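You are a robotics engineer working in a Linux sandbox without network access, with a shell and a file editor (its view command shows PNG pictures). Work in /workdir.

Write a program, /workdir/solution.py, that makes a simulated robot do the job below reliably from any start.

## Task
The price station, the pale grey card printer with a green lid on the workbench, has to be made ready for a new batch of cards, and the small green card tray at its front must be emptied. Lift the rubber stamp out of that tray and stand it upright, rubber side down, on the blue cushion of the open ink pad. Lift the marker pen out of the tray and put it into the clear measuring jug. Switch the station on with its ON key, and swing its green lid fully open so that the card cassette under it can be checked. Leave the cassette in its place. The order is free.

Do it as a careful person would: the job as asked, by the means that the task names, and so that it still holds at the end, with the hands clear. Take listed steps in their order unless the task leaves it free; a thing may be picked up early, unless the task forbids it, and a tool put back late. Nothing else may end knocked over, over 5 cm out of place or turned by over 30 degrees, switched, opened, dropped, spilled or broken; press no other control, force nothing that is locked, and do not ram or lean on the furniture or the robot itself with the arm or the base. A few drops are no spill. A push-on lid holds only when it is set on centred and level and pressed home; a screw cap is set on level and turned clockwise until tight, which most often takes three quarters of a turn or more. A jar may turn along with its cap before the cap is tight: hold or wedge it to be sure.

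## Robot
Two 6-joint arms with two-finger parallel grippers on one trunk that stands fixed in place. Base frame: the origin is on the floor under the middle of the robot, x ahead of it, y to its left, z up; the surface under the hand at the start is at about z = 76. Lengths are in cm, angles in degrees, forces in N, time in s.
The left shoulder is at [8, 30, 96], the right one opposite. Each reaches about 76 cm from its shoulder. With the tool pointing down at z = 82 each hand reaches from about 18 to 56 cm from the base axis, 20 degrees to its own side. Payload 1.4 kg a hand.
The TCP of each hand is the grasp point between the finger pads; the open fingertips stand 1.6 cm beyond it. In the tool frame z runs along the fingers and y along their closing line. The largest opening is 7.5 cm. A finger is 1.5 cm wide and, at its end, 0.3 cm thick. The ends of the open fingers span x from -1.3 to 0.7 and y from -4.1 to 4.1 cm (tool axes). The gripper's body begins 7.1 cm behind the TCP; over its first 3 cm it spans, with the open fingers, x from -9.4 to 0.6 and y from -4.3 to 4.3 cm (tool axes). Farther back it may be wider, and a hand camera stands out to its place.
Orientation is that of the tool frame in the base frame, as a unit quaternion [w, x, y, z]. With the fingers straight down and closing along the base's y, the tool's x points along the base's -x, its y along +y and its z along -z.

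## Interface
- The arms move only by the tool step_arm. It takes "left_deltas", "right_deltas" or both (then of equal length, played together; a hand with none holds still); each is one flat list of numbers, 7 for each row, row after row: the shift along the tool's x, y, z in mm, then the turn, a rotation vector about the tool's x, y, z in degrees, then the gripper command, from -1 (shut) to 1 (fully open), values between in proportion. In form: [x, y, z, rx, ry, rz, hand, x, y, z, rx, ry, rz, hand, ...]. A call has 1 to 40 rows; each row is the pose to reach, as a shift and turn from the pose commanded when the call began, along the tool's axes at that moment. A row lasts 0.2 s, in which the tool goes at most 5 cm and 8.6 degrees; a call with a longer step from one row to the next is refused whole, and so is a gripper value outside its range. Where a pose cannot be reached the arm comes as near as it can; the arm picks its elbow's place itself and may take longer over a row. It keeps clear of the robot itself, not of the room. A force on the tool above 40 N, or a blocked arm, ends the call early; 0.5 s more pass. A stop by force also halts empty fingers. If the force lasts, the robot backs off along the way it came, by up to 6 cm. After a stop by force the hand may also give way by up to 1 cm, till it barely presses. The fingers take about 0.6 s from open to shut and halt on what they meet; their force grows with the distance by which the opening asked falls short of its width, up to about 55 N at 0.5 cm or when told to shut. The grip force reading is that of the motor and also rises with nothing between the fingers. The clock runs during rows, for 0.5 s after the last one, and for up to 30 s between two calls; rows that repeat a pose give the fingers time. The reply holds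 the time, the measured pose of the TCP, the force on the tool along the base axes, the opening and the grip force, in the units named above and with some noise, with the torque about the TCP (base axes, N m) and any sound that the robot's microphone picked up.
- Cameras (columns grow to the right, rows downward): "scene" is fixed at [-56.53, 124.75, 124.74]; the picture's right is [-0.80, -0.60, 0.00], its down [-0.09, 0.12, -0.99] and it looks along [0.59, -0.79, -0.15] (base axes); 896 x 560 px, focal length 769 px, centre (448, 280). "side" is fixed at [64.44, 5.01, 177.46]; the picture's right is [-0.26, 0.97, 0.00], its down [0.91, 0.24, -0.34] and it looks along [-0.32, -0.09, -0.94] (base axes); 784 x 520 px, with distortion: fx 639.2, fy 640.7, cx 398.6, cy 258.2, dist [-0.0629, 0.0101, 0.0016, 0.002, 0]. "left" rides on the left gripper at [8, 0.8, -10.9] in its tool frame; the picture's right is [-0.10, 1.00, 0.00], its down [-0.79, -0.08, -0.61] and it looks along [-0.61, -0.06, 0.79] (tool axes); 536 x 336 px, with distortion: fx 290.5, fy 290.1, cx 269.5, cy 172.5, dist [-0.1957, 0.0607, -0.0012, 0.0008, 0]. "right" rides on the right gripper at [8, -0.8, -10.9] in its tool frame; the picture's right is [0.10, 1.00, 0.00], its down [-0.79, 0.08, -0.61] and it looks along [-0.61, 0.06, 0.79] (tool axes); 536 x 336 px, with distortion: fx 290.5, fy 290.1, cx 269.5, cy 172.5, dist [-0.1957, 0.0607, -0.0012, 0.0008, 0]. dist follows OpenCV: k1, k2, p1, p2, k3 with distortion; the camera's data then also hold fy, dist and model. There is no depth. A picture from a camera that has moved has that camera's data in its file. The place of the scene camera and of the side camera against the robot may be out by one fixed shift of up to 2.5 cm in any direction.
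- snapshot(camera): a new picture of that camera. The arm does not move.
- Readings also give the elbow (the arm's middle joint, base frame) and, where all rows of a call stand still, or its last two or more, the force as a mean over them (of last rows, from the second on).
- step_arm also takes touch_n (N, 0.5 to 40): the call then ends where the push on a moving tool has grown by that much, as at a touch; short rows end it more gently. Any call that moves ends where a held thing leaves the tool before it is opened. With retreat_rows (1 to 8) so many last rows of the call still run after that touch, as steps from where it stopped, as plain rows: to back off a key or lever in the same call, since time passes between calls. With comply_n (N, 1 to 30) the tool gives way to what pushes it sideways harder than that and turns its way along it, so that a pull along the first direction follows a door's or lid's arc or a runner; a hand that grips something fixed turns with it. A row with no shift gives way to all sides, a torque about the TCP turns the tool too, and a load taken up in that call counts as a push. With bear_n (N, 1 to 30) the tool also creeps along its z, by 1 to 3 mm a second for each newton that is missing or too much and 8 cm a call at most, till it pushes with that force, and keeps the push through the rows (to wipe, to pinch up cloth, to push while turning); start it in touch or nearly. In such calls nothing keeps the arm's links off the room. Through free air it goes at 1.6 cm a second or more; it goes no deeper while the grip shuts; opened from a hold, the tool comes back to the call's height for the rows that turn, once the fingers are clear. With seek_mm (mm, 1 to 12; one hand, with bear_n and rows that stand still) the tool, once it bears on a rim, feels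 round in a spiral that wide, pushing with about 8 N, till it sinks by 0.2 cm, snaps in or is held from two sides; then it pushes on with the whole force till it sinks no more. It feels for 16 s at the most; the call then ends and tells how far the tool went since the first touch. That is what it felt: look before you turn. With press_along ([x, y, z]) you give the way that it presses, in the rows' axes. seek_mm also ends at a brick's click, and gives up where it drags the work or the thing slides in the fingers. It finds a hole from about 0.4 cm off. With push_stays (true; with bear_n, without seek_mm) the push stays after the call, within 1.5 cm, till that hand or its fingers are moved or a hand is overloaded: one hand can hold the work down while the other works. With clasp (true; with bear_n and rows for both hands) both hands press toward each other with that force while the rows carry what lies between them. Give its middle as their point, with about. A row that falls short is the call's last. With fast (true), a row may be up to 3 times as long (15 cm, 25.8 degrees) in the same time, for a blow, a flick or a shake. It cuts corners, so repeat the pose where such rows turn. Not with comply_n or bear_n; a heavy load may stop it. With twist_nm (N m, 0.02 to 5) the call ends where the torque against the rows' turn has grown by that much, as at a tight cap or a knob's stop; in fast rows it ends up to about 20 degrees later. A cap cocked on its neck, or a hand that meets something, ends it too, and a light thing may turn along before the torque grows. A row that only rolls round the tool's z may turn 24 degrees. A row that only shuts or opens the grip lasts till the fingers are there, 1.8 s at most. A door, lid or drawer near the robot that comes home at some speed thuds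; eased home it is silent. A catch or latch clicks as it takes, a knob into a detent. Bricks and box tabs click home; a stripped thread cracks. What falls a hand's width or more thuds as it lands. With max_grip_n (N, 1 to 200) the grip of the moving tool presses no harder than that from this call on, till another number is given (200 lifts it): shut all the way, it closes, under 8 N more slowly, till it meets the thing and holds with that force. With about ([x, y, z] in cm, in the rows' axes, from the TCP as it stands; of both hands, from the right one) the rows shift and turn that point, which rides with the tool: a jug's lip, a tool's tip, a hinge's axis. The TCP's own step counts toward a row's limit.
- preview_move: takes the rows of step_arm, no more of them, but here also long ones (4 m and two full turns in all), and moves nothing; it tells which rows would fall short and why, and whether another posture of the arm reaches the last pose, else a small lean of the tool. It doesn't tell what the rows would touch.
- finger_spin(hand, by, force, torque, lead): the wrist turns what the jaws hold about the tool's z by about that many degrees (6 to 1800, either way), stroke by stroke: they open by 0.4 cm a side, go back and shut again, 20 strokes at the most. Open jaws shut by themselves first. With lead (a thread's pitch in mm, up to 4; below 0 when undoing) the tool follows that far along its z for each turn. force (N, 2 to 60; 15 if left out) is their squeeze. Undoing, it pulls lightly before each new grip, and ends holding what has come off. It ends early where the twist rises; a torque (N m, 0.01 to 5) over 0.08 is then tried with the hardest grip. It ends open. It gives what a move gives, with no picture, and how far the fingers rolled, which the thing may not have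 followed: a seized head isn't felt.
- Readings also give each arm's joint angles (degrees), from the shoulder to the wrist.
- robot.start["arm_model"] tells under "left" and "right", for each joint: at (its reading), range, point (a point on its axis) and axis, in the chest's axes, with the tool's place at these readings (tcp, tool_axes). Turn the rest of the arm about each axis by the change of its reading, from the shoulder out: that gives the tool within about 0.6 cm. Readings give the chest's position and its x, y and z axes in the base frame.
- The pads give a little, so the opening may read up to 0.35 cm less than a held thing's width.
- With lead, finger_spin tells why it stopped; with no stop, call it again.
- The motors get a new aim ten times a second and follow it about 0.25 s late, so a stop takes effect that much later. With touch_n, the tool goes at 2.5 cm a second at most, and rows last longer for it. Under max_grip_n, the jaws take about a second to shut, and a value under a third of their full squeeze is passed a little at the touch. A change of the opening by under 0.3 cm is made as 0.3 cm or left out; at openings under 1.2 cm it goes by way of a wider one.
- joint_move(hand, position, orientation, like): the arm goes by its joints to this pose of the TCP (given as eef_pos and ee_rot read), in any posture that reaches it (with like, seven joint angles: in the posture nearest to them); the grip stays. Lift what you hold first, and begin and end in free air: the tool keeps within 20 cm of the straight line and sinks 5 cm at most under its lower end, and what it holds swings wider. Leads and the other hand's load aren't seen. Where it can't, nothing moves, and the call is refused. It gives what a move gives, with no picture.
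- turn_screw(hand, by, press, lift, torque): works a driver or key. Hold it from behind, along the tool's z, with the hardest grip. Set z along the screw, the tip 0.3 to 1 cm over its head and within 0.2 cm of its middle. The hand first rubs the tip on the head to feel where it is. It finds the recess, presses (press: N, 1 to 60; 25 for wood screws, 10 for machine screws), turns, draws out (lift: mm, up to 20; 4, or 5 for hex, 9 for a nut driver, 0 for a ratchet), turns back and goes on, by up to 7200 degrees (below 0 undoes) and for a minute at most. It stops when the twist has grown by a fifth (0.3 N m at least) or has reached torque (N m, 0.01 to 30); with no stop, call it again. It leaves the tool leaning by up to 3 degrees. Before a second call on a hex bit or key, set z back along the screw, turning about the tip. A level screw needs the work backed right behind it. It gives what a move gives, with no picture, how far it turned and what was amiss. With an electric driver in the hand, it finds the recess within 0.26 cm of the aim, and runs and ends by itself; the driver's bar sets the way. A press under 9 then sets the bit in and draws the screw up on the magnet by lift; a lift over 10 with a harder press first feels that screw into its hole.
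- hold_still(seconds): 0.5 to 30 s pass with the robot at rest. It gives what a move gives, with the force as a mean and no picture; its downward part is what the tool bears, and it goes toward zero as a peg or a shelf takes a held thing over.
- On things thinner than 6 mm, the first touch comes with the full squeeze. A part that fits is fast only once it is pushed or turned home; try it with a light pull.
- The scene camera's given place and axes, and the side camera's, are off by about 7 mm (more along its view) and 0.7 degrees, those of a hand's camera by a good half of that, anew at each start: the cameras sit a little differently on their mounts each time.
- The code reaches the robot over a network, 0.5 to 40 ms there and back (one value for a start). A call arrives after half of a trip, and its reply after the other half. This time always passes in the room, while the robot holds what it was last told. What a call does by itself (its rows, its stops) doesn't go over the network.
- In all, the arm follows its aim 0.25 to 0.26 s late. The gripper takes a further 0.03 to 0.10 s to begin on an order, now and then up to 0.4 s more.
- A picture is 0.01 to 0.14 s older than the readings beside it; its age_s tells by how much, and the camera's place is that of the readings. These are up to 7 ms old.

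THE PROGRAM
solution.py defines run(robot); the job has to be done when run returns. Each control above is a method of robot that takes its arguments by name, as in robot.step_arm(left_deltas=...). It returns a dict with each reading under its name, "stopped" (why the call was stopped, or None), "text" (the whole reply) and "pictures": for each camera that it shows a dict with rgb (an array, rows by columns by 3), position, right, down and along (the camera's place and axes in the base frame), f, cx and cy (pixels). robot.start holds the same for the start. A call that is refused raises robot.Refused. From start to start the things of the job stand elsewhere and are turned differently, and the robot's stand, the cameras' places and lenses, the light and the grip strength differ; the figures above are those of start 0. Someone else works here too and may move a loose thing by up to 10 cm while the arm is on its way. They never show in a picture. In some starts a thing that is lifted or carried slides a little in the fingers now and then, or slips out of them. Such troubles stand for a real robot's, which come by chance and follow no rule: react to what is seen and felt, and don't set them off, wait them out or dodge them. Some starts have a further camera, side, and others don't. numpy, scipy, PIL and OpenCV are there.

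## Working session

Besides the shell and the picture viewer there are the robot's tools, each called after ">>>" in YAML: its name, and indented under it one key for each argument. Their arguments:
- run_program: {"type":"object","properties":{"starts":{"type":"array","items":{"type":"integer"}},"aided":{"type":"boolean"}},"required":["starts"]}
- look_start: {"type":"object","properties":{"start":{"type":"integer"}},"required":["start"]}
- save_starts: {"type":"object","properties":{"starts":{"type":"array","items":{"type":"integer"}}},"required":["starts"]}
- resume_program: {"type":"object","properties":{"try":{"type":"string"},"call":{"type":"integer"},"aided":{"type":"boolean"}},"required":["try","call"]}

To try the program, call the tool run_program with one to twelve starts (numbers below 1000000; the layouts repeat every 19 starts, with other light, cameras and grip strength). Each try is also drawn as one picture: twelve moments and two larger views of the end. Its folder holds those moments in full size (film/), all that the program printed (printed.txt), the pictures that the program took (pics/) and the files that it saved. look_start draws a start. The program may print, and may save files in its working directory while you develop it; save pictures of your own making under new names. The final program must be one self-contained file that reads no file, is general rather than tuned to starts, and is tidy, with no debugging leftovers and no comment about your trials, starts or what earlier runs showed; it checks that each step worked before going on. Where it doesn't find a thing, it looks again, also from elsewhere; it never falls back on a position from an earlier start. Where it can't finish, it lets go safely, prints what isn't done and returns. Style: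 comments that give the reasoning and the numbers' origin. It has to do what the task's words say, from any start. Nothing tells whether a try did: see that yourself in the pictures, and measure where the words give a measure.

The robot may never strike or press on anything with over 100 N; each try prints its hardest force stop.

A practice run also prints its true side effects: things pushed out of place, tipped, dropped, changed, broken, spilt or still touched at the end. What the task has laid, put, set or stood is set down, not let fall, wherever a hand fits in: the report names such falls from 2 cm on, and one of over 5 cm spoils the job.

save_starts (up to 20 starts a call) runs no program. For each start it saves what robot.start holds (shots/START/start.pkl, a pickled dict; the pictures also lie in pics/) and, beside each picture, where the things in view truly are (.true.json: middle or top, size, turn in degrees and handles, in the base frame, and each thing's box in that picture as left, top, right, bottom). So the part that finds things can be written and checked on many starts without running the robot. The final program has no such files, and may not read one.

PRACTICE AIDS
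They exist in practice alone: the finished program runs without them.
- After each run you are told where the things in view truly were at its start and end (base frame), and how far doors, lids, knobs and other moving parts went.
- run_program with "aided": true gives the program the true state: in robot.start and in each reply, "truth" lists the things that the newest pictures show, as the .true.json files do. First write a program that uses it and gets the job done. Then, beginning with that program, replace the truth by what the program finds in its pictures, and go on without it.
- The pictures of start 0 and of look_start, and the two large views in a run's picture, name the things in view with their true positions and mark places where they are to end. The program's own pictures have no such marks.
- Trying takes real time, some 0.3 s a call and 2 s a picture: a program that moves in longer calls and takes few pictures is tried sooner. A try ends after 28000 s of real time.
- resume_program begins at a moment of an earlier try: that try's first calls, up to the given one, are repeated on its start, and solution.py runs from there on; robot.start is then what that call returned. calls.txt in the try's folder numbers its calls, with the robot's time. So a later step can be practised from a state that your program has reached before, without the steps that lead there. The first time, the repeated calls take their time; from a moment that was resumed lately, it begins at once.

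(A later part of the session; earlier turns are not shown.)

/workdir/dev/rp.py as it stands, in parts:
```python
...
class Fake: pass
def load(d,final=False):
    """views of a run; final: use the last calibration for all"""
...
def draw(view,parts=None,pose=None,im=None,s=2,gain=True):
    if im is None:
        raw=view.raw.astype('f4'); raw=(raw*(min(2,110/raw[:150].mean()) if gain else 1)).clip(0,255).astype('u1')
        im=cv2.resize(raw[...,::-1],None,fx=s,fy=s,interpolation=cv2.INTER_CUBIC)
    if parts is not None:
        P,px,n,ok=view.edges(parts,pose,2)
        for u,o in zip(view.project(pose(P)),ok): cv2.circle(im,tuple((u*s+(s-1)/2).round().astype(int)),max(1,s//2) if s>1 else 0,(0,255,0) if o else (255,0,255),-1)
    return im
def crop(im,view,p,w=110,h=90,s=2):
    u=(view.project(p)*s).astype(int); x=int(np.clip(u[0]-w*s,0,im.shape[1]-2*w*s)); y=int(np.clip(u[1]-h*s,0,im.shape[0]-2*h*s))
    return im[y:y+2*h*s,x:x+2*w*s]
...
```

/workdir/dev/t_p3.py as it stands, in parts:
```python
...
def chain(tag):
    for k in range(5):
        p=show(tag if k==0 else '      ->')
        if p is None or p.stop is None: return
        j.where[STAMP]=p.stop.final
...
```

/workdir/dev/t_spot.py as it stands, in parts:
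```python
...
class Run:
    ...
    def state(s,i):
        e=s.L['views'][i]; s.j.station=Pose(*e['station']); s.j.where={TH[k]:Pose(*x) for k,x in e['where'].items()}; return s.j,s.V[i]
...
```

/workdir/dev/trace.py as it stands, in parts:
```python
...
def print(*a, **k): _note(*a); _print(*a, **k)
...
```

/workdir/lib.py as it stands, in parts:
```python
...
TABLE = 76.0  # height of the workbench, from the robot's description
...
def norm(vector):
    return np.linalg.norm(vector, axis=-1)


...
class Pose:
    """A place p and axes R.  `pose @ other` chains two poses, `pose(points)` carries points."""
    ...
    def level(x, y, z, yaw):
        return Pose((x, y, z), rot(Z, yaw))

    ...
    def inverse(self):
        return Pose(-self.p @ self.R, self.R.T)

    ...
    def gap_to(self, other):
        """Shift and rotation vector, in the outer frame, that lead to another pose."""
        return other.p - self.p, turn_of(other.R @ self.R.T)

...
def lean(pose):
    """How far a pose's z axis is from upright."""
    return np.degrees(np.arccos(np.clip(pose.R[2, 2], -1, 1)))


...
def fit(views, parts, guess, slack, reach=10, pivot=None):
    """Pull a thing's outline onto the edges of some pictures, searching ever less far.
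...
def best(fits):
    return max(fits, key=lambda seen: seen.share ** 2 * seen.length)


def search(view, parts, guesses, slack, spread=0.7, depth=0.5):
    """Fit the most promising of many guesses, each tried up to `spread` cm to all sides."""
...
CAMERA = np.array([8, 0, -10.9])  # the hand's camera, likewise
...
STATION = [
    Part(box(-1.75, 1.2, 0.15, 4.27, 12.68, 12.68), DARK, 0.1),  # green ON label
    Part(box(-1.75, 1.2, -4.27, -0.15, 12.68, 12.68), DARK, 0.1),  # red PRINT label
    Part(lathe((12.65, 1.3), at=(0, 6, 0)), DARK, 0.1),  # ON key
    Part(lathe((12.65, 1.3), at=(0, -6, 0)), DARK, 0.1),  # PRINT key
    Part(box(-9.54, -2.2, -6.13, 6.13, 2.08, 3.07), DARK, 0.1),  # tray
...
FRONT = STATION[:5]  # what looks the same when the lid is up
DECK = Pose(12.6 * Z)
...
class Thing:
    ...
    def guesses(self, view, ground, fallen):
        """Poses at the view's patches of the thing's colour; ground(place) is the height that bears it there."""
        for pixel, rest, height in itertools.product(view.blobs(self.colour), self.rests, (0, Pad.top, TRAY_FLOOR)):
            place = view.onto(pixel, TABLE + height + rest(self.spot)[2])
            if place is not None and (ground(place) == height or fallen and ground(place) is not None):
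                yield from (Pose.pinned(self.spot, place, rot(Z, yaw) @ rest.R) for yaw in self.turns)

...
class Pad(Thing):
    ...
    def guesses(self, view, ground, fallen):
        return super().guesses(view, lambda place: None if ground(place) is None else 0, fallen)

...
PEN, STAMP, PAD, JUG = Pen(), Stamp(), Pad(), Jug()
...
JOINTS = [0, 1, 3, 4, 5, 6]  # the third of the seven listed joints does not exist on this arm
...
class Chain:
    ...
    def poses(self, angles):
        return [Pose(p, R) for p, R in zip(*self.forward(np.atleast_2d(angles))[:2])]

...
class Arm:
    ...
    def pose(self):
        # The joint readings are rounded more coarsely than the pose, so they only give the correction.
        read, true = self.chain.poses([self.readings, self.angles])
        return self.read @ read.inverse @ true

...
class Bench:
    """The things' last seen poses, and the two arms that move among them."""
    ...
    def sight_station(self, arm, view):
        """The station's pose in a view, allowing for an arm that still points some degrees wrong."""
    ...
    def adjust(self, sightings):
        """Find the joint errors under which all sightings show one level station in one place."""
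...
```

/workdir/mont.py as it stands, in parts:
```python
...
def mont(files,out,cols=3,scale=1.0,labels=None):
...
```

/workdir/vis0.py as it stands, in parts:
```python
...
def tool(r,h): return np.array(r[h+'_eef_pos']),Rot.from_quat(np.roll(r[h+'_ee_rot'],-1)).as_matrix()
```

View /workdir/v/a.png

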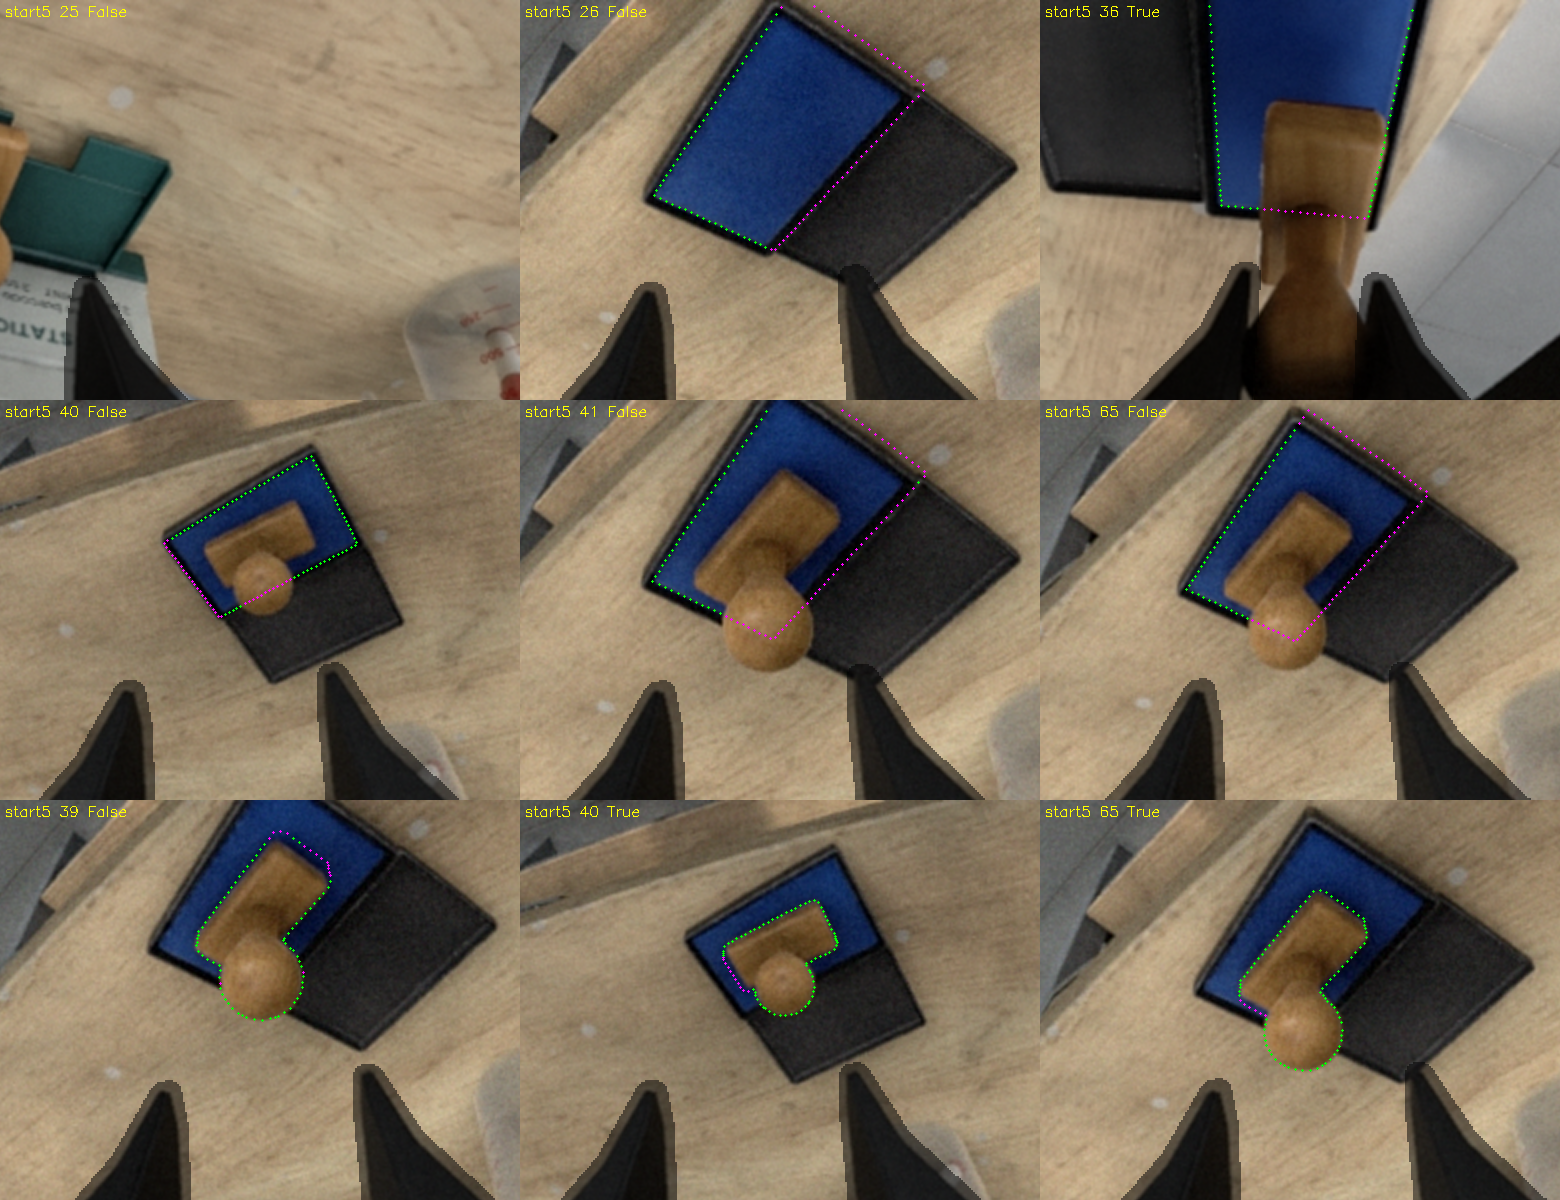

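```bash
cd /workdir/dev; ls ../runs/026_start5; cat log.py; head -c 1500 ../runs/026_start5/printed.txt; ls ../runs | tr '\n' ' '
```

```text
calls.txt
film
film.png
log.pkl
pics
printed.txt
solution.py
trace.txt


# ---- development logging (not part of the final program)
import pickle as _pickle, time as _time, traceback as _tb
np.set_printoptions(precision=2, suppress=True, linewidth=170)
LOG = []; CALLS = []
TRUTH = {}
class _Proxy:
    def __init__(s, robot):
        s._r = robot; s.start = robot.start; s.Refused = robot.Refused; s.n = 0; s._truth(robot.start)
    def _truth(s, r):
        for t in r.get('truth') or []: TRUTH[t['name']] = t
    def __getattr__(s, k):
        f = getattr(s._r, k)
        def call(**kw):
            r = f(**kw); s.n += 1; s._truth(r)
            if k != 'snapshot': CALLS.append((s.n, k, {a: b for a, b in kw.items()}, {a: b for a, b in r.items() if a not in ('pictures', 'truth')}))
            if r.get('stopped'): print('   [call %d %s stopped: %s]' % (s.n, k, r['stopped']))
            for line in r.get('text', '').split('\n'):
                if 'heard' in line and 'click' not in line: print('   [call %d %s]' % (s.n, line))
            return r
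        return call
_view = Arm.view
def _logged_view(arm):
    picture = arm.picture(); v = arm.view_of(picture)
    LOG.append(dict(hand=arm.hand, call=arm.robot.n, picture={k: x for k, x in picture.items() if k != 'rgb'},
                    png=cv2.imencode('.png', picture['rgb'])[1], reply={k: x for k, x in arm.reply.items() if k not in ('pictures', 'truth', 'text')},
                    errors=arm.errors.copy(), mount=arm.mount_error.copy(), bench=arm.bench, truth=dict(TRUTH), where={t.name: (p.p, p.R) for t, p in BENCH[0].where.items()},
                    loads={a.hand: (a.load.thing.name, a.load.grip.p, a.load.grip.R) for a in BENCH[0].arms if a.load},
                    station=None if BENCH[0].station is None else (BENCH[0].station.p, BENCH[0].station.R)))
    v.index = len(LOG) - 1
    return v
Arm.view = _logged_view
BENCH = [None]
_binit = Bench.__init__
def _bench_init(s, robot): _binit(s, robot); BENCH[0] = s
Bench.__init__ = _bench_init
def _logged(body):
    def run(robot):
        t = _time.time(); p = _Proxy(robot)
        try: body(p)
        except Exception: _tb.print_exc(file=__import__('sys').stdout)
        b = BENCH[0]
        _pickle.dump(dict(views=LOG, calls=CALLS, start={k: x for k, x in robot.start.items() if k != 'pictures'}, errors={a.hand: a.errors for a in b.arms},
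                          station=None if b.station is None else (b.station.p, b.station.R)), open('log.pkl', 'wb'))
        print('calls', p.n, 'views', len(LOG), 'real s', round(_time.time() - t), 'cpu', round(_time.process_time()))
    return run
Looking again: the right arm does not get where it should.
Not done: could not put the pen into the jug, because the marker pen is nowhere to be seen.
presses 2
calls 330 views 70 real s 561 cpu 40
003_start0 004_start11 004_start3 004_start4 004_start8 005_start11 005_start4 005_start7 006_start1 006_start13 006_start18 006_start3 006_start5 006_start8 007_start0 008_start0 009_start0 010_start0 010_start1 010_start2 011_start0 011_start2 012_start0 012_start1 012_start2 012_start3 013_start3 013_start4 013_start5 013_start6 013_start7 013_start8 014_start10 014_start11 014_start5 014_start7 014_start8 014_start9 015_start5 016_start11 017_start8 018_start10 018_start3 018_start7 018_start8 019_start5 020_start7 021_start9 022_start9 023_start11 024_start10 025_start12 025_start13 025_start14 025_start15 026_start12 026_start16 026_start17 026_start18 026_start5 026_start8 
```

```bash
cd /workdir/dev; cat > t_cal.py <<'EOF'
"""collect free fits of pad and station in all views -> sight.pkl"""
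from t_spot import *
import json
def truth(s):
    T={}
    for f in glob.glob(f'/workdir/shots/{s}/**/*.true.json',recursive=True):
        d=json.load(open(f)); d=d['things'] if isinstance(d,dict) and 'things' in d else d
        for t in d: T[t['name']]=t
    return T
if __name__=='__main__':
  out={}
  for d in sys.argv[1:]:
    R=Run(d); S=[]
    for i,e in enumerate(R.L['views']):
        if e['station'] is None: R.j.station=R.b.station; R.j.where={}; j,v=R.j,R.V[i]
        else: j,v=R.state(i)
        a=R.b.left if e['hand']=='left' else R.b.right
        rd=np.array(e['reply'][e['hand']+'_joint angles'])[JOINTS]
        f=search(v,PAD.parts,PAD.guesses(v,lambda p:0,False),(2,2,2,4,4,8),1.4)
        f=[x for x in f if x.share>.85 and x.length>26 and norm(x.pose.p-v.camera.p)<50]
        if f: x=best(f); S.append(('pad',i,e['hand'],rd,v.tool.inverse@x.pose,x.share,x.length))
        x=fit([v],FRONT,j.station,(2,2,2,5,5,8))
        if i<6:
            j.lid_angle=0; p=j.sight_station(a.__class__.__new__(a.__class__) if 0 else type('A',(),dict(pose=v.tool))(),v)
            if p: S.append(('station',i,e['hand'],rd,v.tool.inverse@p,1,1))
    out[d]=S; print(d,[(s[0][0],s[1],s[2][0]) for s in S],flush=True)
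  pickle.dump(out,open(f'sight_{sys.argv[1]}.pkl','wb'))
EOF
export OMP_NUM_THREADS=1
python3 t_cal.py 026_start5 026_start12 026_start16 026_start17 026_start18 026_start8 025_start13 025_start14 > /tmp/a1.txt 2>&1 &
python3 t_cal.py 025_start15 025_start12 014_start10 014_start11 014_start5 014_start7 014_start8 014_start9 013_start3 013_start4 013_start6 > /tmp/a2.txt 2>&1; wait; cat /tmp/a1.txt /tmp/a2.txt | tr -d "'" | cut -c1-260; ls ../shots/5 ../shots/5/pics; python3 -c "
from t_cal import *
for k,t in truth(5).items(): print(k,{a:b for a,b in t.items() if a not in ('box','name')})" | cut -c1-220
```

```text
026_start5 [(s, 0, r), (s, 1, r), (s, 2, r), (s, 3, l), (s, 4, l), (s, 5, l), (p, 8, r), (p, 11, r), (p, 12, l), (p, 26, l), (p, 27, l), (p, 29, r), (p, 31, l), (p, 32, l), (p, 34, r), (p, 37, r), (p, 40, l), (p, 42, l), (p, 44, r), (p, 54, r), (p, 57, l), (p,
026_start12 [(s, 0, r), (s, 1, r), (s, 2, r), (s, 3, l), (s, 4, l), (s, 5, l), (p, 7, l), (p, 9, l), (p, 10, r), (p, 14, l), (p, 22, r), (p, 25, r), (p, 27, r), (p, 34, r)]
026_start16 [(s, 0, r), (s, 1, r), (s, 2, r), (s, 3, l), (s, 4, l), (s, 5, l), (p, 12, l), (p, 15, r), (p, 19, r), (p, 23, l), (p, 26, r), (p, 28, l), (p, 35, l)]
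026_start17 [(s, 0, r), (s, 1, r), (s, 2, r), (s, 3, l), (s, 4, l), (s, 5, l), (p, 8, r), (p, 11, r), (p, 12, l), (p, 23, r), (p, 24, l), (p, 26, l), (p, 31, l), (p, 34, r), (p, 36, l), (p, 44, l)]
026_start18 [(s, 0, r), (s, 1, r), (s, 2, r), (s, 3, l), (s, 4, l), (s, 5, l), (p, 13, l), (p, 31, r)]
026_start8 [(s, 0, r), (s, 1, r), (s, 2, r), (s, 3, l), (s, 4, l), (s, 5, l), (p, 11, l), (p, 25, l), (p, 28, r), (p, 30, l), (p, 37, l)]
025_start13 [(s, 0, r), (s, 1, r), (s, 2, r), (s, 3, l), (s, 4, l), (p, 10, l), (p, 14, l), (p, 25, l), (p, 28, l), (p, 32, l), (p, 35, l), (p, 37, l), (p, 49, l), (p, 51, l)]
025_start14 [(s, 0, r), (s, 1, r), (s, 2, r), (s, 3, l), (s, 4, l), (s, 5, l), (p, 27, l), (p, 34, l)]
025_start15 [(s, 0, r), (s, 1, r), (s, 2, r), (s, 3, l), (s, 4, l), (s, 5, l), (p, 11, l), (p, 14, r), (p, 18, r), (p, 22, l), (p, 25, r), (p, 27, l), (p, 38, l)]
025_start12 [(s, 0, r), (s, 1, r), (s, 2, r), (s, 3, l), (s, 4, l), (s, 5, l), (p, 7, l), (p, 9, l), (p, 10, r), (p, 13, r), (p, 14, r), (p, 16, l), (p, 17, r), (p, 19, l), (p, 25, r), (p, 28, r), (p, 30, r), (p, 39, r)]
014_start10 [(s, 0, r), (s, 1, r), (s, 2, r), (s, 3, l), (s, 4, l), (s, 5, l), (p, 7, l), (p, 9, l), (p, 11, l), (p, 23, l), (p, 26, l), (p, 28, l), (p, 36, l)]
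014_start11 [(s, 0, r), (s, 1, r), (s, 2, r), (s, 3, l), (s, 4, l), (s, 5, l), (p, 10, r), (p, 11, l), (p, 14, r), (p, 23, r), (p, 25, l)]
014_start5 [(s, 0, r), (s, 1, r), (s, 2, r), (s, 3, l), (s, 4, l), (p, 11, r), (p, 12, l), (p, 24, l), (p, 27, l)]
014_start7 [(s, 0, r), (s, 1, r), (s, 2, r), (s, 3, l), (s, 4, l), (s, 5, l), (p, 12, l), (p, 15, r), (p, 23, l), (p, 26, l)]
014_start8 [(s, 0, r), (s, 1, r), (s, 2, r), (s, 3, l), (s, 4, l), (s, 5, l), (p, 11, l), (p, 15, r), (p, 16, l), (p, 20, r), (p, 21, l), (p, 23, r), (p, 35, l), (p, 38, l), (p, 40, l), (p, 49, l)]
014_start9 [(s, 0, r), (s, 1, r), (s, 2, r), (s, 3, l), (s, 4, l), (s, 5, l), (p, 12, l), (p, 24, l), (p, 27, l), (p, 29, l), (p, 38, l)]
013_start3 [(s, 0, r), (s, 1, r), (s, 2, r), (s, 3, l), (s, 4, l), (s, 5, l), (p, 7, l), (p, 9, l), (p, 10, l), (p, 11, r), (p, 14, r), (p, 16, l), (p, 24, r), (p, 28, r), (p, 35, r)]
013_start4 [(s, 0, r), (s, 1, r), (s, 2, r), (s, 3, l), (s, 4, l), (s, 5, l), (p, 13, l), (p, 20, r), (p, 24, l), (p, 27, r)]
013_start6 [(s, 0, r), (s, 1, r), (s, 2, r), (s, 3, l), (s, 4, l), (s, 5, l), (p, 7, l), (p, 9, l), (p, 10, r), (p, 21, r), (p, 24, l), (p, 26, r), (p, 33, r)]
../shots/5:
pics
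start.pkl

../shots/5/pics:
000_left.json
000_left.png
000_left.true.json
000_right.json
000_right.png
000_right.true.json
000_scene.json
000_scene.png
000_scene.true.json
000_side.json
000_side.png
000_side.true.json
rubber stamp {'centre': [54.0, -19.5, 82.3], 'size': [6.2, 3.2, 7.8], 'yaw': 0.0, 'tilt': 0, 'foot_top_z': [78.4, 86.2], 'handles': [[54.0, -19.5, 84.5]]}
pad {'top': [31.1, 13.1, 77.4], 'size': [9.6, 5.8], 'yaw': -75.0}
marker pen {'centre': [51.0, -13.8, 79.3], 'size': [13.5, 2.0, 1.8], 'yaw': 0.0, 'tilt': 1, 'foot_top_z': [78.3, 80.3]}
measuring jug {'centre': [58.3, 12.9, 83.2], 'size': [17.3, 12.0, 14.5], 'yaw': -25.0, 'tilt': 0, 'foot_top_z': [76.0, 90.5], 'handles': [[65.6, 9.4, 84.0]]}
price station power key {'centre': [60.2, -11.0, 88.6], 'handles': [[60.2, -11.0, 88.7]], 'moves': 'slides', 'axis': [0.0, 0.0, -1.0], 'now': -0.0, 'shut_open': [0.0, 0.2]}
price station lid {'centre': [67.0, -17.0, 89.7], 'handles': [[62.2, -17.0, 90.3]], 'moves': 'turns', 'axis': [0.0, 1.0, 0.0], 'pivot': [71.8, -17.0, 89.7], 'now': -0.0, 'shut_open': [0.0, 92.0]}
ink pad {'centre': [34.6, 14.1, 76.8], 'size': [11.0, 14.4, 1.6], 'yaw': -75.0, 'tilt': 0, 'foot_top_z': [76.0, 77.6]}
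sponge {'centre': [57.0, 38.0, 77.6], 'corners': [[61.9, 40.2, 76.3], [53.1, 41.7, 76.3], [52.1, 35.8, 77.7], [60.9, 34.3, 78.9]], 'top_z': 79.2}
price station print key {'centre': [60.2, -23.0, 88.6], 'handles': [[60.2, -23.0, 88.7]], 'moves': 'slides', 'axis': [0.0, 0.0, -1.0], 'now': -0.0, 'shut_open': [0.0, 0.2]}
returns card {'centre': [60.0, 50.0, 76.0], 'size': [10.0, 7.0, 0.1], 'yaw': -5.0, 'tilt': 0, 'foot_top_z': [76.0, 76.1]}
price station {'centre': [64.3, -16.9, 85.2], 'size': [18.2, 27.4, 18.5], 'yaw': -90.0, 'tilt': 0, 'foot_top_z': [76.0, 94.5]}
right workbench drawer {'centre': [48.2, -8.5, 63.8], 'handles': [[27.1, -8.5, 65.8]], 'moves': 'slides', 'axis': [-1.0, 0.0, 0.0], 'now': 0.0, 'shut_open': [0.0, 47.5]}
kitchen scale tare button {'centre': [55.4, 60.5, 77.9], 'handles': [[55.4, 60.5, 78.1]], 'moves': 'slides', 'axis': [0.0, 0.0, -1.0], 'now': -0.0, 'shut_open': [0.0, 0.2]}
price station plug {'centre': [82.8, -32.5, 84.8], 'size': [3.6, 4.0, 4.3], 'yaw': -90.0, 'tilt': 90, 'foot_top_z': [82.8, 86.8]}
price station cord {'centre': [80.7, -28.1, 77.5], 'corners': [[82.1, -32.2, 80.5], [78.1, -21.0, 77.6], [78.1, -21.0, 77.6], [81.0, -32.7, 77.2]], 'top_z': 81.8}
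kitchen scale {'centre': [64.0, 66.0, 76.9], 'size': [17.0, 22.0, 1.8], 'yaw': -90.0, 'tilt': 0, 'foot_top_z': [76.0, 77.8]}
```

```bash
cd /workdir/dev; cat > t_cal2.py <<'EOF'
from t_cal import *
D={}
for f in glob.glob('sight_*.pkl'): D.update(pickle.load(open(f,'rb')))
def setup(d):
    L=pickle.load(open(f'/workdir/runs/{d}/log.pkl','rb')); r=Fake(); r.start=L['start']; b=Bench(r)
    T=truth(d.split('start')[1]); K=np.r_[np.array(T['price station lid']['centre'][:2])-[6.8,0],76]
    return b,K,np.array(T['pad']['top'])
if __name__=='__main__':
  for d,S in D.items():
    b,K,P=setup(d); A=dict(left=b.left,right=b.right)
    b.adjust([(A[s[2]],s[3],s[4]) for s in S if s[0]=='station'])
    print(d,'L',b.left.errors.round(1),'R',b.right.errors.round(1),'st',(b.station.p-K).round(1),round(b.station.yaw,1))
    seen=set()
    for s in S:
        if s[0]=='pad':
            a=A[s[2]]; key=(s[2],)+tuple((s[3]/8).round())
            if key in seen: continue
            seen.add(key); p=a.chain.poses(s[3]+a.errors)[0]@s[4]
            if len(sys.argv)>1 and d in sys.argv: print('    ',s[1],s[2][0],s[3].round(),(p.p-P).round(1),'lean %.1f d%.0f'%(lean(p),norm(s[4].p-CAMERA)))
            else: print('  %s%s'%(s[2][0],(p.p-P).round(1)),end='')
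    print()
EOF
python3 t_cal2.py 026_start5 026_start17 | cut -c1-200
```

```text
026_start5 L [-0.2 -2.8  6.5 -2.6  2.7 -1. ] R [ 1.2 -1.6  1.7 -4.   0.1  3.8] st [ 0.8  1.5 -0.4] 2.6
     8 r [38. 16. 77. 84. 90. -4.] [-0.9  0.   0.5] lean 1.0 d45
     12 l [ 26. -12. 108.  77.  88.   1.] [-1.3  2.  -1.8] lean 1.2 d38
     26 l [ 35.  -6. 126.  45.  88.   1.] [-1.8  2.  -1.8] lean 0.9 d27
     27 l [ 39.  -3. 105.  72.  90.  30.] [-1.4  1.9 -1.6] lean 0.8 d35
     34 r [38. 16. 78. 84. 90. -4.] [-1.   0.1  0.3] lean 1.0 d45
     37 r [ 47.  41.  71.  59.  86. -17.] [0.1 0.4 0.5] lean 1.1 d27
     40 l [38. -2. 95. 80. 90. 30.] [-1.1  1.8 -1.4] lean 1.1 d38
     57 l [ -0.  22. 100.  80.  88.   1.] [-2.5  1.3 -1.2] lean 2.2 d33
     58 r [32. 30. 66. 72. 90. -4.] [-0.4  0.1  0.5] lean 1.0 d39

026_start12 L [ 0.7 -0.5  0.7 -1.7 -1.6  1.6] R [-1.4  2.8 -2.9  4.7  0.4 -3.4] st [-0.2 -1.  -0. ] -1.1
  l[-0.7 -0.3 -0. ]  r[-0.3  0.   0.1]  l[-0.3 -0.5 -0.2]  r[-0.4  0.4  0.2]  r[ 0.  -0.3  0.1]  r[-0.2  0.4  0.2]
026_start16 L [ 1.   0.4 -0.5 -2.4  1.3 -3.8] R [ 0.3 -0.3  0.2 -1.3  2.2 -0.2] st [ 0.5 -0.5 -0.1] -0.7
  l[0.6 0.3 0.2]  r[ 0.6 -0.7  0.4]  r[ 0.8 -0.4  0.6]  l[ 0.7  0.1 -0.2]  r[ 0.1 -0.1  0.9]  l[ 0.7  0.2 -0.1]  l[ 0.7  0.2 -0.1]
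026_start17 L [ 0.6 -2.4  3.4 -5.  -0.5  1.8] R [-0.3  0.1 -0.4 -0.6 -0.3 -1.9] st [ 0.5 -0.2 -0. ] -0.2
     8 r [40. 15. 79. 81. 90.  2.] [ 0.2 -0.3  0.5] lean 1.1 d44
     12 l [ 26. -12. 110.  80.  91.  -2.] [ 0.2  0.7 -0.8] lean 1.1 d37
     26 l [ -1.  22. 102.  83.  91.  -2.] [-0.4 -0.  -0.3] lean 1.4 d32
     31 l [ 39. -11. 132.  48.  90.  -2.] [ 0.3  0.5 -1. ] lean 0.5 d27
     34 r [53. 29. 90. 46. 91.  5.] [ 0.6 -0.   0.4] lean 1.2 d26
     36 l [ 38. -14. 126.  57.  90.  -3.] [ 0.3  0.5 -1. ] lean 0.2 d30

026_start18 L [ 0.4 -0.4  0.6 -1.8 -1.5  1.3] R [-0.7  0.8 -0.8  1.2  0.4 -1. ] st [ 0.1 -0.6  0. ] -0.8
  l[ 0.2 -0.1 -0.4]  r[0.3 0.4 0.3]
026_start8 L [ 1.1  0.2 -0.6 -0.1  2.4 -3. ] R [-0.4  0.5 -0.4  0.5 -0.3  0.6] st [ 0.   0.2 -0.2] 0.5
  l[-0.3  0.6  0.1]  l[-0.1  0.4 -0.1]  r[-0.2 -0.   0.2]  l[-0.1  0.4 -0.1]  l[-0.   0.4 -0.1]
025_start13 L [-0.1  0.5 -0.8 -0.3  0.1 -1.4] R [ 0.3 -0.9  0.9 -1.7  0.2 -2.1] st [ 0.4  0.  -0.1] 0.5
  l[-0.2 -0.1  0.3]  l[-0.2 -0.1  0.4]  l[ 0.2  0.2 -0. ]  l[ 0.2  0.3 -0.1]  l[ 0.1  0.5 -0.1]  l[0.  0.4 0.1]
025_start14 L [ 0.2  1.2 -1.5  1.   0.4 -1.4] R [ 0.8 -1.3  1.  -1.3  2.  -1.7] st [ 0.1 -0.2 -0.1] 1.0
  l[-0.   0.4  0.1]  l[0.  0.4 0.1]
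025_start15 L [-0.3  0.3  0.7  1.1 -0.3 -2.2] R [ 0.4 -1.8  2.5 -3.1 -1.1 -2.8] st [ 0.1  0.1 -0.5] 0.7
  l[-1.1  0.4 -0.2]  r[-0.3 -0.5  0.1]  r[-0.5 -0.6  0.4]  l[-1.   0.3 -0.5]  r[ 0.  -0.5  0.3]  l[-0.9  0.2 -0.5]  l[-1.   0.2 -0.5]
025_start12 L [ 0.7 -0.5  0.8 -1.9 -1.6  1.4] R [-1.4  2.8 -2.9  4.8  0.5 -3.3] st [-0.2 -1.  -0.1] -1.2
  l[-0.9 -0.3 -0.1]  l[-0.8 -0.3 -0.1]  r[-0.4  0.   0.1]  r[-0.1 -0.6  0.3]  r[-0.1 -0.2  0.3]  l[-0.1 -1.   0.1]  l[-0.1 -1.   0.1]  r[-0.3  0.4  0.2]  r[ 0.1 -0.2  0.2]  r[-0.3  0.3  0.2]  r[-0.3  
014_start10 L [ 0.2  1.3 -1.9  1.1  1.2 -3.3] R [ 0.4 -1.8  1.5 -2.5 -0.4  0.8] st [ 0.3  0.3 -0.1] 0.8
  l[-0.2  0.5  0.2]  l[-0.3  0.5  0.4]  l[ 0.2  0.2 -0. ]  l[-0.4  0.3 -0.4]  l[0.1 0.3 0.1]  l[0.1 0.2 0.1]
014_start11 L [-0.5  1.3 -1.1  1.2  1.1 -5.7] R [ 1.  -2.6  2.1 -3.6 -0.   3.5] st [0.3 0.5 0. ] 0.8
  r[ 0.  -0.1  0.6]  l[-0.2  0.9  0.2]  r[0.  0.1 0.1]  l[-0.   0.3  0.1]
014_start5 L [-0.5  1.  -1.3  1.1  1.9 -2.3] R [ 0.8 -1.9  1.6 -3.6  0.3  4.3] st [ 0.8  0.8 -0.1] 1.5
  r[-0.4 -0.3  0.6]  l[0.1 0.8 0.3]  l[0.2 0.6 0.2]  l[0.1 1.1 0.2]
014_start7 L [-0.4  2.3 -2.5  5.3  0.5  0. ] R [ 0.7 -0.5  0.5  2.1  0.8 -1.9] st [-1.  -0.2 -0.1] 0.2
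  l[-1.4  0.1  0.7]  r[-1.6 -0.7  0.8]  l[-1.2  0.1  0.3]  l[-1.8  0.8  0.5]
014_start8 L [ 1.1  0.6 -1.1 -0.   2.3 -3.3] R [-0.4  0.5 -0.4  0.4 -0.2  0.7] st [ 0.1  0.  -0.2] 0.3
  l[-0.1  0.4  0.3]  r[-0.7 -0.7  0.6]  r[-0.2 -0.9  0.2]  l[0.1 0.2 0.1]  l[-0.2  0.4  0.2]  l[0.1 0.2 0.1]
014_start9 L [ 0.1  0.4 -0.6 -0.6  0.1  0. ] R [ 0.  -1.   0.6 -1.6 -0.1  0.4] st [ 0.4 -0.  -0.1] 0.8
  l[-0.   0.2  0.5]  l[0.2 0.2 0. ]  l[-0.4  0.3  0.4]  l[0.1 0.1 0.2]
013_start3 L [ 0.7  1.1 -1.3  1.9  1.8 -3.3] R [-0.1  0.1 -0.4  1.6  0.2  1.4] st [-0.4 -0.  -0.1] -0.0
  l[-0.9  0.8  0.3]  r[-0.9  0.1  0.1]  r[-0.4  0.1  0.1]  l[-0.7 -0.   0.1]  r[-0.7  0.2  0.1]  r[-0.7  0.1  0.1]
013_start4 L [ 0.8 -0.9  1.3 -2.5 -0.2  1.7] R [-1.2  1.4 -1.4  2.4 -0.2 -1.3] st [ 0.1 -0.8 -0.1] -1.4
  l[ 0.1 -0.6 -0.4]  r[ 0.5 -0.2  0.5]  l[ 0.2 -0.9 -0.5]  r[0.3 0.1 0.5]
013_start6 L [ 1.  -1.3  1.6 -3.7  0.6  0.1] R [-1.2  0.7 -0.8  0.2 -1.7 -2.4] st [ 0.4 -0.7 -0.1] -1.2
  l[-0.4  0.  -0.2]  l[-0.3  0.  -0.3]  r[ 0.5 -0.1 -0. ]  r[ 0.4  0.2 -0. ]  l[-0.2  0.3 -0.2]  r[0.5 0.1 0. ]
```

```bash
cd /workdir/dev; cat > t_cal3.py <<'EOF'
from t_cal2 import *
for d,S in D.items():
    b,K,P=setup(d); A=dict(left=b.left,right=b.right); SS=[s for s in S if s[0]=='station']
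    b.adjust([(A[s[2]],s[3],s[4]) for s in SS])
    out=[]
    for s in SS:
        a=A[s[2]]; sh,ro=(a.chain.poses(s[3]+a.errors)[0]@s[4]@DECK).gap_to(b.station@DECK); out.append('%s%.2f/%.1f'%(s[2][0],norm(sh),norm(ro)))
    print(d,*out)
ims=[];lab=[]
for d in ('026_start5','014_start5'):
  R=Run(d)
  for s in D[d]:
    if s[0]=='station' and s[2]=='left':
        v=R.V[s[1]]; p=v.tool@s[4]; f=fit([v],STATION,p,(.01,)*6,2); print(d,s[1],s[3].round(),'%.2f %.0f'%(f.share,f.length),'d',norm(p.p-v.camera.p).round())
        ims.append(crop(draw(v,STATION,p),v,p((2,0,10)),130,100)); lab.append(f'{d} {s[1]}')
mont(ims,'/workdir/v/a.png',3,1,labels=lab)
EOF
python3 t_cal3.py
```

```text
026_start5 r0.12/0.4 r0.32/0.7 r0.26/0.5 l0.44/0.1 l0.38/0.4 l0.73/1.7
026_start12 r0.22/0.3 r0.34/0.3 r0.16/0.2 l0.28/0.3 l0.15/0.3 l0.30/0.2
026_start16 r0.16/0.3 r0.22/0.7 r0.11/0.3 l0.13/0.4 l0.09/0.4 l0.15/0.3
026_start17 r0.13/0.2 r0.14/0.4 r0.12/0.2 l0.10/0.4 l0.07/0.3 l0.11/0.2
026_start18 r0.21/0.5 r0.25/0.5 r0.05/0.2 l0.18/0.3 l0.14/0.2 l0.19/0.1
026_start8 r0.13/0.3 r0.21/0.5 r0.12/0.1 l0.10/0.3 l0.13/0.3 l0.24/0.3
025_start13 r0.19/0.3 r0.26/0.5 r0.15/0.2 l0.05/0.1 l0.04/0.2
025_start14 r0.05/0.3 r0.09/0.5 r0.08/0.2 l0.07/0.3 l0.14/0.3 l0.18/0.3
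025_start15 r0.05/0.4 r0.16/0.3 r0.14/0.3 l0.62/0.3 l0.35/0.4 l0.94/1.5
025_start12 r0.23/0.3 r0.37/0.4 r0.18/0.2 l0.27/0.3 l0.11/0.2 l0.28/0.1
014_start10 r0.02/0.4 r0.17/0.6 r0.20/0.2 l0.12/0.1 l0.08/0.3 l0.18/0.3
014_start11 r0.28/0.3 r0.13/0.5 r0.37/0.3 l0.10/0.2 l0.23/0.1 l0.09/0.2
014_start5 r0.12/0.2 r0.26/0.6 r0.18/0.3 l0.09/0.2 l0.09/0.4
014_start7 r0.08/0.4 r0.15/0.4 r0.11/0.1 l0.05/0.1 l0.16/0.2 l0.15/0.2
014_start8 r0.16/0.4 r0.25/0.6 r0.17/0.1 l0.13/0.2 l0.11/0.3 l0.19/0.2
014_start9 r0.02/0.4 r0.13/0.4 r0.17/0.2 l0.07/0.2 l0.19/0.2 l0.19/0.1
013_start3 r0.11/0.3 r0.18/0.4 r0.09/0.2 l0.11/0.4 l0.18/0.4 l0.21/0.3
013_start4 r0.23/0.2 r0.27/0.4 r0.08/0.2 l0.13/0.2 l0.20/0.1 l0.09/0.1
013_start6 r0.13/0.5 r0.26/0.3 r0.13/0.4 l0.20/0.2 l0.19/0.3 l0.37/0.3
026_start5 3 [42. 49. 31. 69. 90. -0.] 0.81 119 d 42.0
026_start5 4 [49. 51. 28. 73. 99. 21.] 0.83 115 d 43.0
026_start5 5 [ 48.  45.  66.  25. 103.  18.] 0.67 83 d 33.0
014_start5 3 [42. 49. 31. 69. 90. -0.] 0.81 118 d 42.0
014_start5 4 [49. 50. 28. 73. 99. 21.] 0.84 116 d 43.0
```

View /workdir/v/a.png

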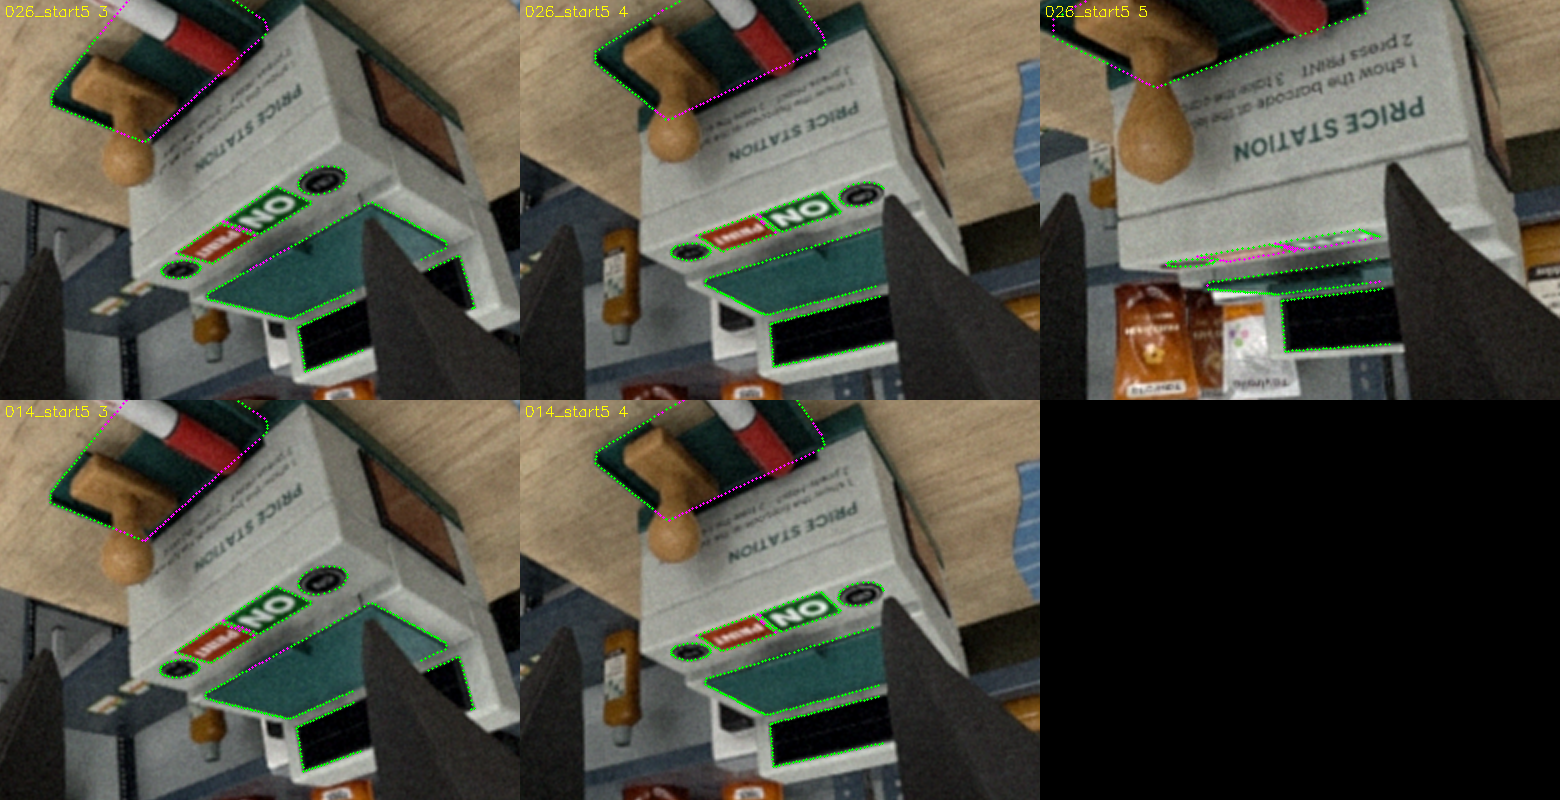

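```bash
cd /workdir/dev; cat > t_cal4.py <<'EOF'
from t_cal2 import *
for d,S in D.items():
    R=Run(d); out=[]
    for s in S:
        if s[0]=='station':
            v=R.V[s[1]]; p=v.tool@s[4]; f=fit([v],STATION,p,(.01,)*6,2); c=(p@DECK).inverse(v.camera.p)
            out.append('%s%.2f/%2.0f°/d%.0f'%(s[2][0],f.share,np.degrees(np.arcsin(c[2]/norm(c))),norm(c)))
    print('%-12s'%d,*out)
EOF
python3 t_cal4.py
```

```text
026_start5   r0.85/36°/d37 r0.83/36°/d31 r0.88/18°/d26 l0.81/29°/d34 l0.83/28°/d36 l0.67/ 9°/d29
026_start12  r0.88/42°/d33 r0.87/38°/d31 r0.87/18°/d26 l0.82/26°/d38 l0.86/24°/d32 l0.80/16°/d27
026_start16  r0.84/40°/d33 r0.85/37°/d31 r0.87/18°/d26 l0.80/28°/d36 l0.86/26°/d33 l0.81/18°/d27
026_start17  r0.87/38°/d34 r0.85/37°/d30 r0.86/19°/d26 l0.83/37°/d34 l0.85/26°/d32 l0.81/17°/d26
026_start18  r0.91/48°/d29 r0.84/37°/d31 r0.88/19°/d27 l0.80/27°/d37 l0.84/26°/d33 l0.79/17°/d27
026_start8   r0.83/36°/d37 r0.85/37°/d30 r0.87/18°/d26 l0.80/28°/d37 l0.86/26°/d33 l0.83/19°/d27
025_start13  r0.86/37°/d37 r0.85/36°/d31 r0.87/18°/d27 l0.79/28°/d35 l0.81/28°/d36
025_start14  r0.89/42°/d33 r0.83/36°/d31 r0.86/18°/d27 l0.80/29°/d36 l0.82/28°/d32 l0.82/21°/d27
025_start15  r0.88/40°/d33 r0.85/37°/d30 r0.87/19°/d26 l0.79/29°/d35 l0.86/28°/d32 l0.79/19°/d27
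025_start12  r0.87/42°/d33 r0.85/38°/d31 r0.87/18°/d26 l0.82/26°/d38 l0.86/25°/d32 l0.80/16°/d27
014_start10  r0.87/41°/d33 r0.84/37°/d31 r0.86/19°/d27 l0.81/29°/d35 l0.84/27°/d32 l0.81/20°/d27
014_start11  r0.95/47°/d29 r0.83/36°/d31 r0.88/19°/d27 l0.80/29°/d35 l0.85/27°/d33 l0.80/18°/d27
014_start5   r0.86/36°/d37 r0.83/36°/d31 r0.88/18°/d26 l0.81/29°/d34 l0.84/28°/d36
014_start7   r0.87/41°/d33 r0.86/37°/d31 r0.87/19°/d26 l0.78/28°/d36 l0.86/27°/d31 l0.81/17°/d26
014_start8   r0.82/36°/d37 r0.85/37°/d30 r0.88/18°/d26 l0.81/28°/d37 l0.86/26°/d33 l0.83/19°/d27
014_start9   r0.88/41°/d33 r0.84/37°/d31 r0.88/19°/d27 l0.80/29°/d34 l0.83/27°/d31 l0.81/20°/d26
013_start3   r0.87/40°/d34 r0.83/36°/d31 r0.86/18°/d27 l0.78/27°/d36 l0.85/26°/d33 l0.74/17°/d27
013_start4   r0.88/38°/d36 r0.86/37°/d31 r0.85/18°/d27 l0.83/37°/d36 l0.82/36°/d31 l0.82/16°/d26
013_start6   r0.89/43°/d32 r0.86/37°/d31 r0.87/19°/d27 l0.80/28°/d36 l0.85/26°/d32 l0.84/19°/d27
```

```bash
cd /workdir/dev; cat > t_cal5.py <<'EOF'
from t_cal2 import *
def adjust(b,sightings,pads=(),robust=0,sp=.15,sr=.4,tip=1.2):
    def misses(u):
        station=Pose.level(*u[12:16]); terms=[u[:12]/np.tile((1,3,3,3,1,3),2),[(u[14]-TABLE)/.3]]
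        for arm,rd,seen in sightings:
            read,true=arm.chain.poses([rd,rd+u[:12].reshape(2,6)[b.arms.index(arm)]])
            sh,ro=(true@seen@DECK).gap_to(station@DECK); m=np.r_[sh/sp,ro/sr]
            if robust: s=m@m; m=m*np.sqrt(robust**2*np.log1p(s/robust**2)/max(s,1e-12))
            terms+=[m,(true.p-read.p)/tip]
        for arm,rd,seen in pads:
            read,true=arm.chain.poses([rd,rd+u[:12].reshape(2,6)[b.arms.index(arm)]]); p=true@seen
            terms+=[(p.p-[*u[16:18],77.4])/.3,p.R[:2,2]/np.radians(1.5),(true.p-read.p)/tip]
        return np.concatenate(terms)
    arm,rd,seen=sightings[0]; f=arm.chain.poses(rd)[0]@seen
    u0=[*np.zeros(12),*f.p,f.yaw]+([*(pads[0][0].chain.poses(pads[0][1])[0]@pads[0][2]).p[:2]] if pads else [])
    u=least_squares(misses,u0).x; b.left.errors,b.right.errors=u[:12].reshape(2,6); b.station=Pose.level(*u[12:16])
V=dict(now={},rob3=dict(robust=3),rob2=dict(robust=2),loose=dict(sp=.3,sr=.5),looserob=dict(sp=.25,sr=.5,robust=2),tip=dict(robust=2,tip=.7),pad=dict(pads=1),padrob=dict(pads=1,robust=2))
B={d:setup(d) for d in D}
for name,kw in V.items():
    E=[];Dis=[];worst=[]
    for d,S in D.items():
        b,K,P=B[d]; A=dict(left=b.left,right=b.right); k=dict(kw)
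        if 'pads' in k: k['pads']=[(A[s[2]],s[3],s[4]) for h in A for s in [x for x in S if x[0]=='pad' and x[2]==h][:1]]
        adjust(b,[(A[s[2]],s[3],s[4]) for s in S if s[0]=='station'],**k)
        e={h:[(A[h].chain.poses(s[3]+A[h].errors)[0]@s[4]).p-P for s in S if s[0]=='pad' and s[2]==h and norm(s[4].p-CAMERA)<36] for h in A}
        m={h:np.mean(x,0) for h,x in e.items() if x}; E+=list(m.values()); worst.append((round(max(abs(x[2]) for x in m.values()),1),d[1:3]+'_'+d[9:]))
        if len(m)==2: Dis.append(norm(m['left']-m['right']))
    E=np.array(E); print('%-9s'%name,'rms',np.sqrt((E**2).mean(0)),'max',abs(E).max(0),'arms differ mean %.2f max %.2f'%(np.mean(Dis),max(Dis)),[(float(a),b) for a,b in sorted(worst)[-3:]])
EOF
python3 t_cal5.py
```

```text
now       rms [0.52 0.51 0.44] max [1.61 1.88 1.53] arms differ mean 1.05 max 3.07 [(0.8, '26_17'), (0.9, '26_16'), (1.5, '26_5')]
rob3      rms [0.4  0.38 0.37] max [1.45 0.88 0.88] arms differ mean 0.89 max 1.61 [(0.8, '26_17'), (0.9, '26_16'), (0.9, '26_5')]
rob2      rms [0.39 0.37 0.37] max [1.43 0.8  1.  ] arms differ mean 0.88 max 1.43 [(0.8, '26_16'), (0.8, '26_17'), (1.0, '26_5')]
loose     rms [0.46 0.41 0.38] max [1.36 0.99 0.86] arms differ mean 1.02 max 2.52 [(0.7, '26_17'), (0.7, '26_5'), (0.9, '26_16')]
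looserob  rms [0.39 0.39 0.38] max [1.36 0.76 0.98] arms differ mean 0.91 max 1.58 [(0.7, '26_17'), (0.8, '26_16'), (1.0, '26_5')]
tip       rms [0.33 0.48 0.45] max [1.11 1.17 1.05] arms differ mean 1.02 max 1.68 [(0.9, '14_7'), (1.0, '26_5'), (1.1, '26_17')]
pad       rms [0.49 0.38 0.28] max [1.46 1.01 0.79] arms differ mean 0.83 max 1.90 [(0.4, '26_17'), (0.7, '26_16'), (0.8, '26_5')]
padrob    rms [0.44 0.33 0.24] max [1.4  0.82 0.64] arms differ mean 0.73 max 1.27 [(0.4, '26_17'), (0.5, '26_5'), (0.6, '26_16')]
```

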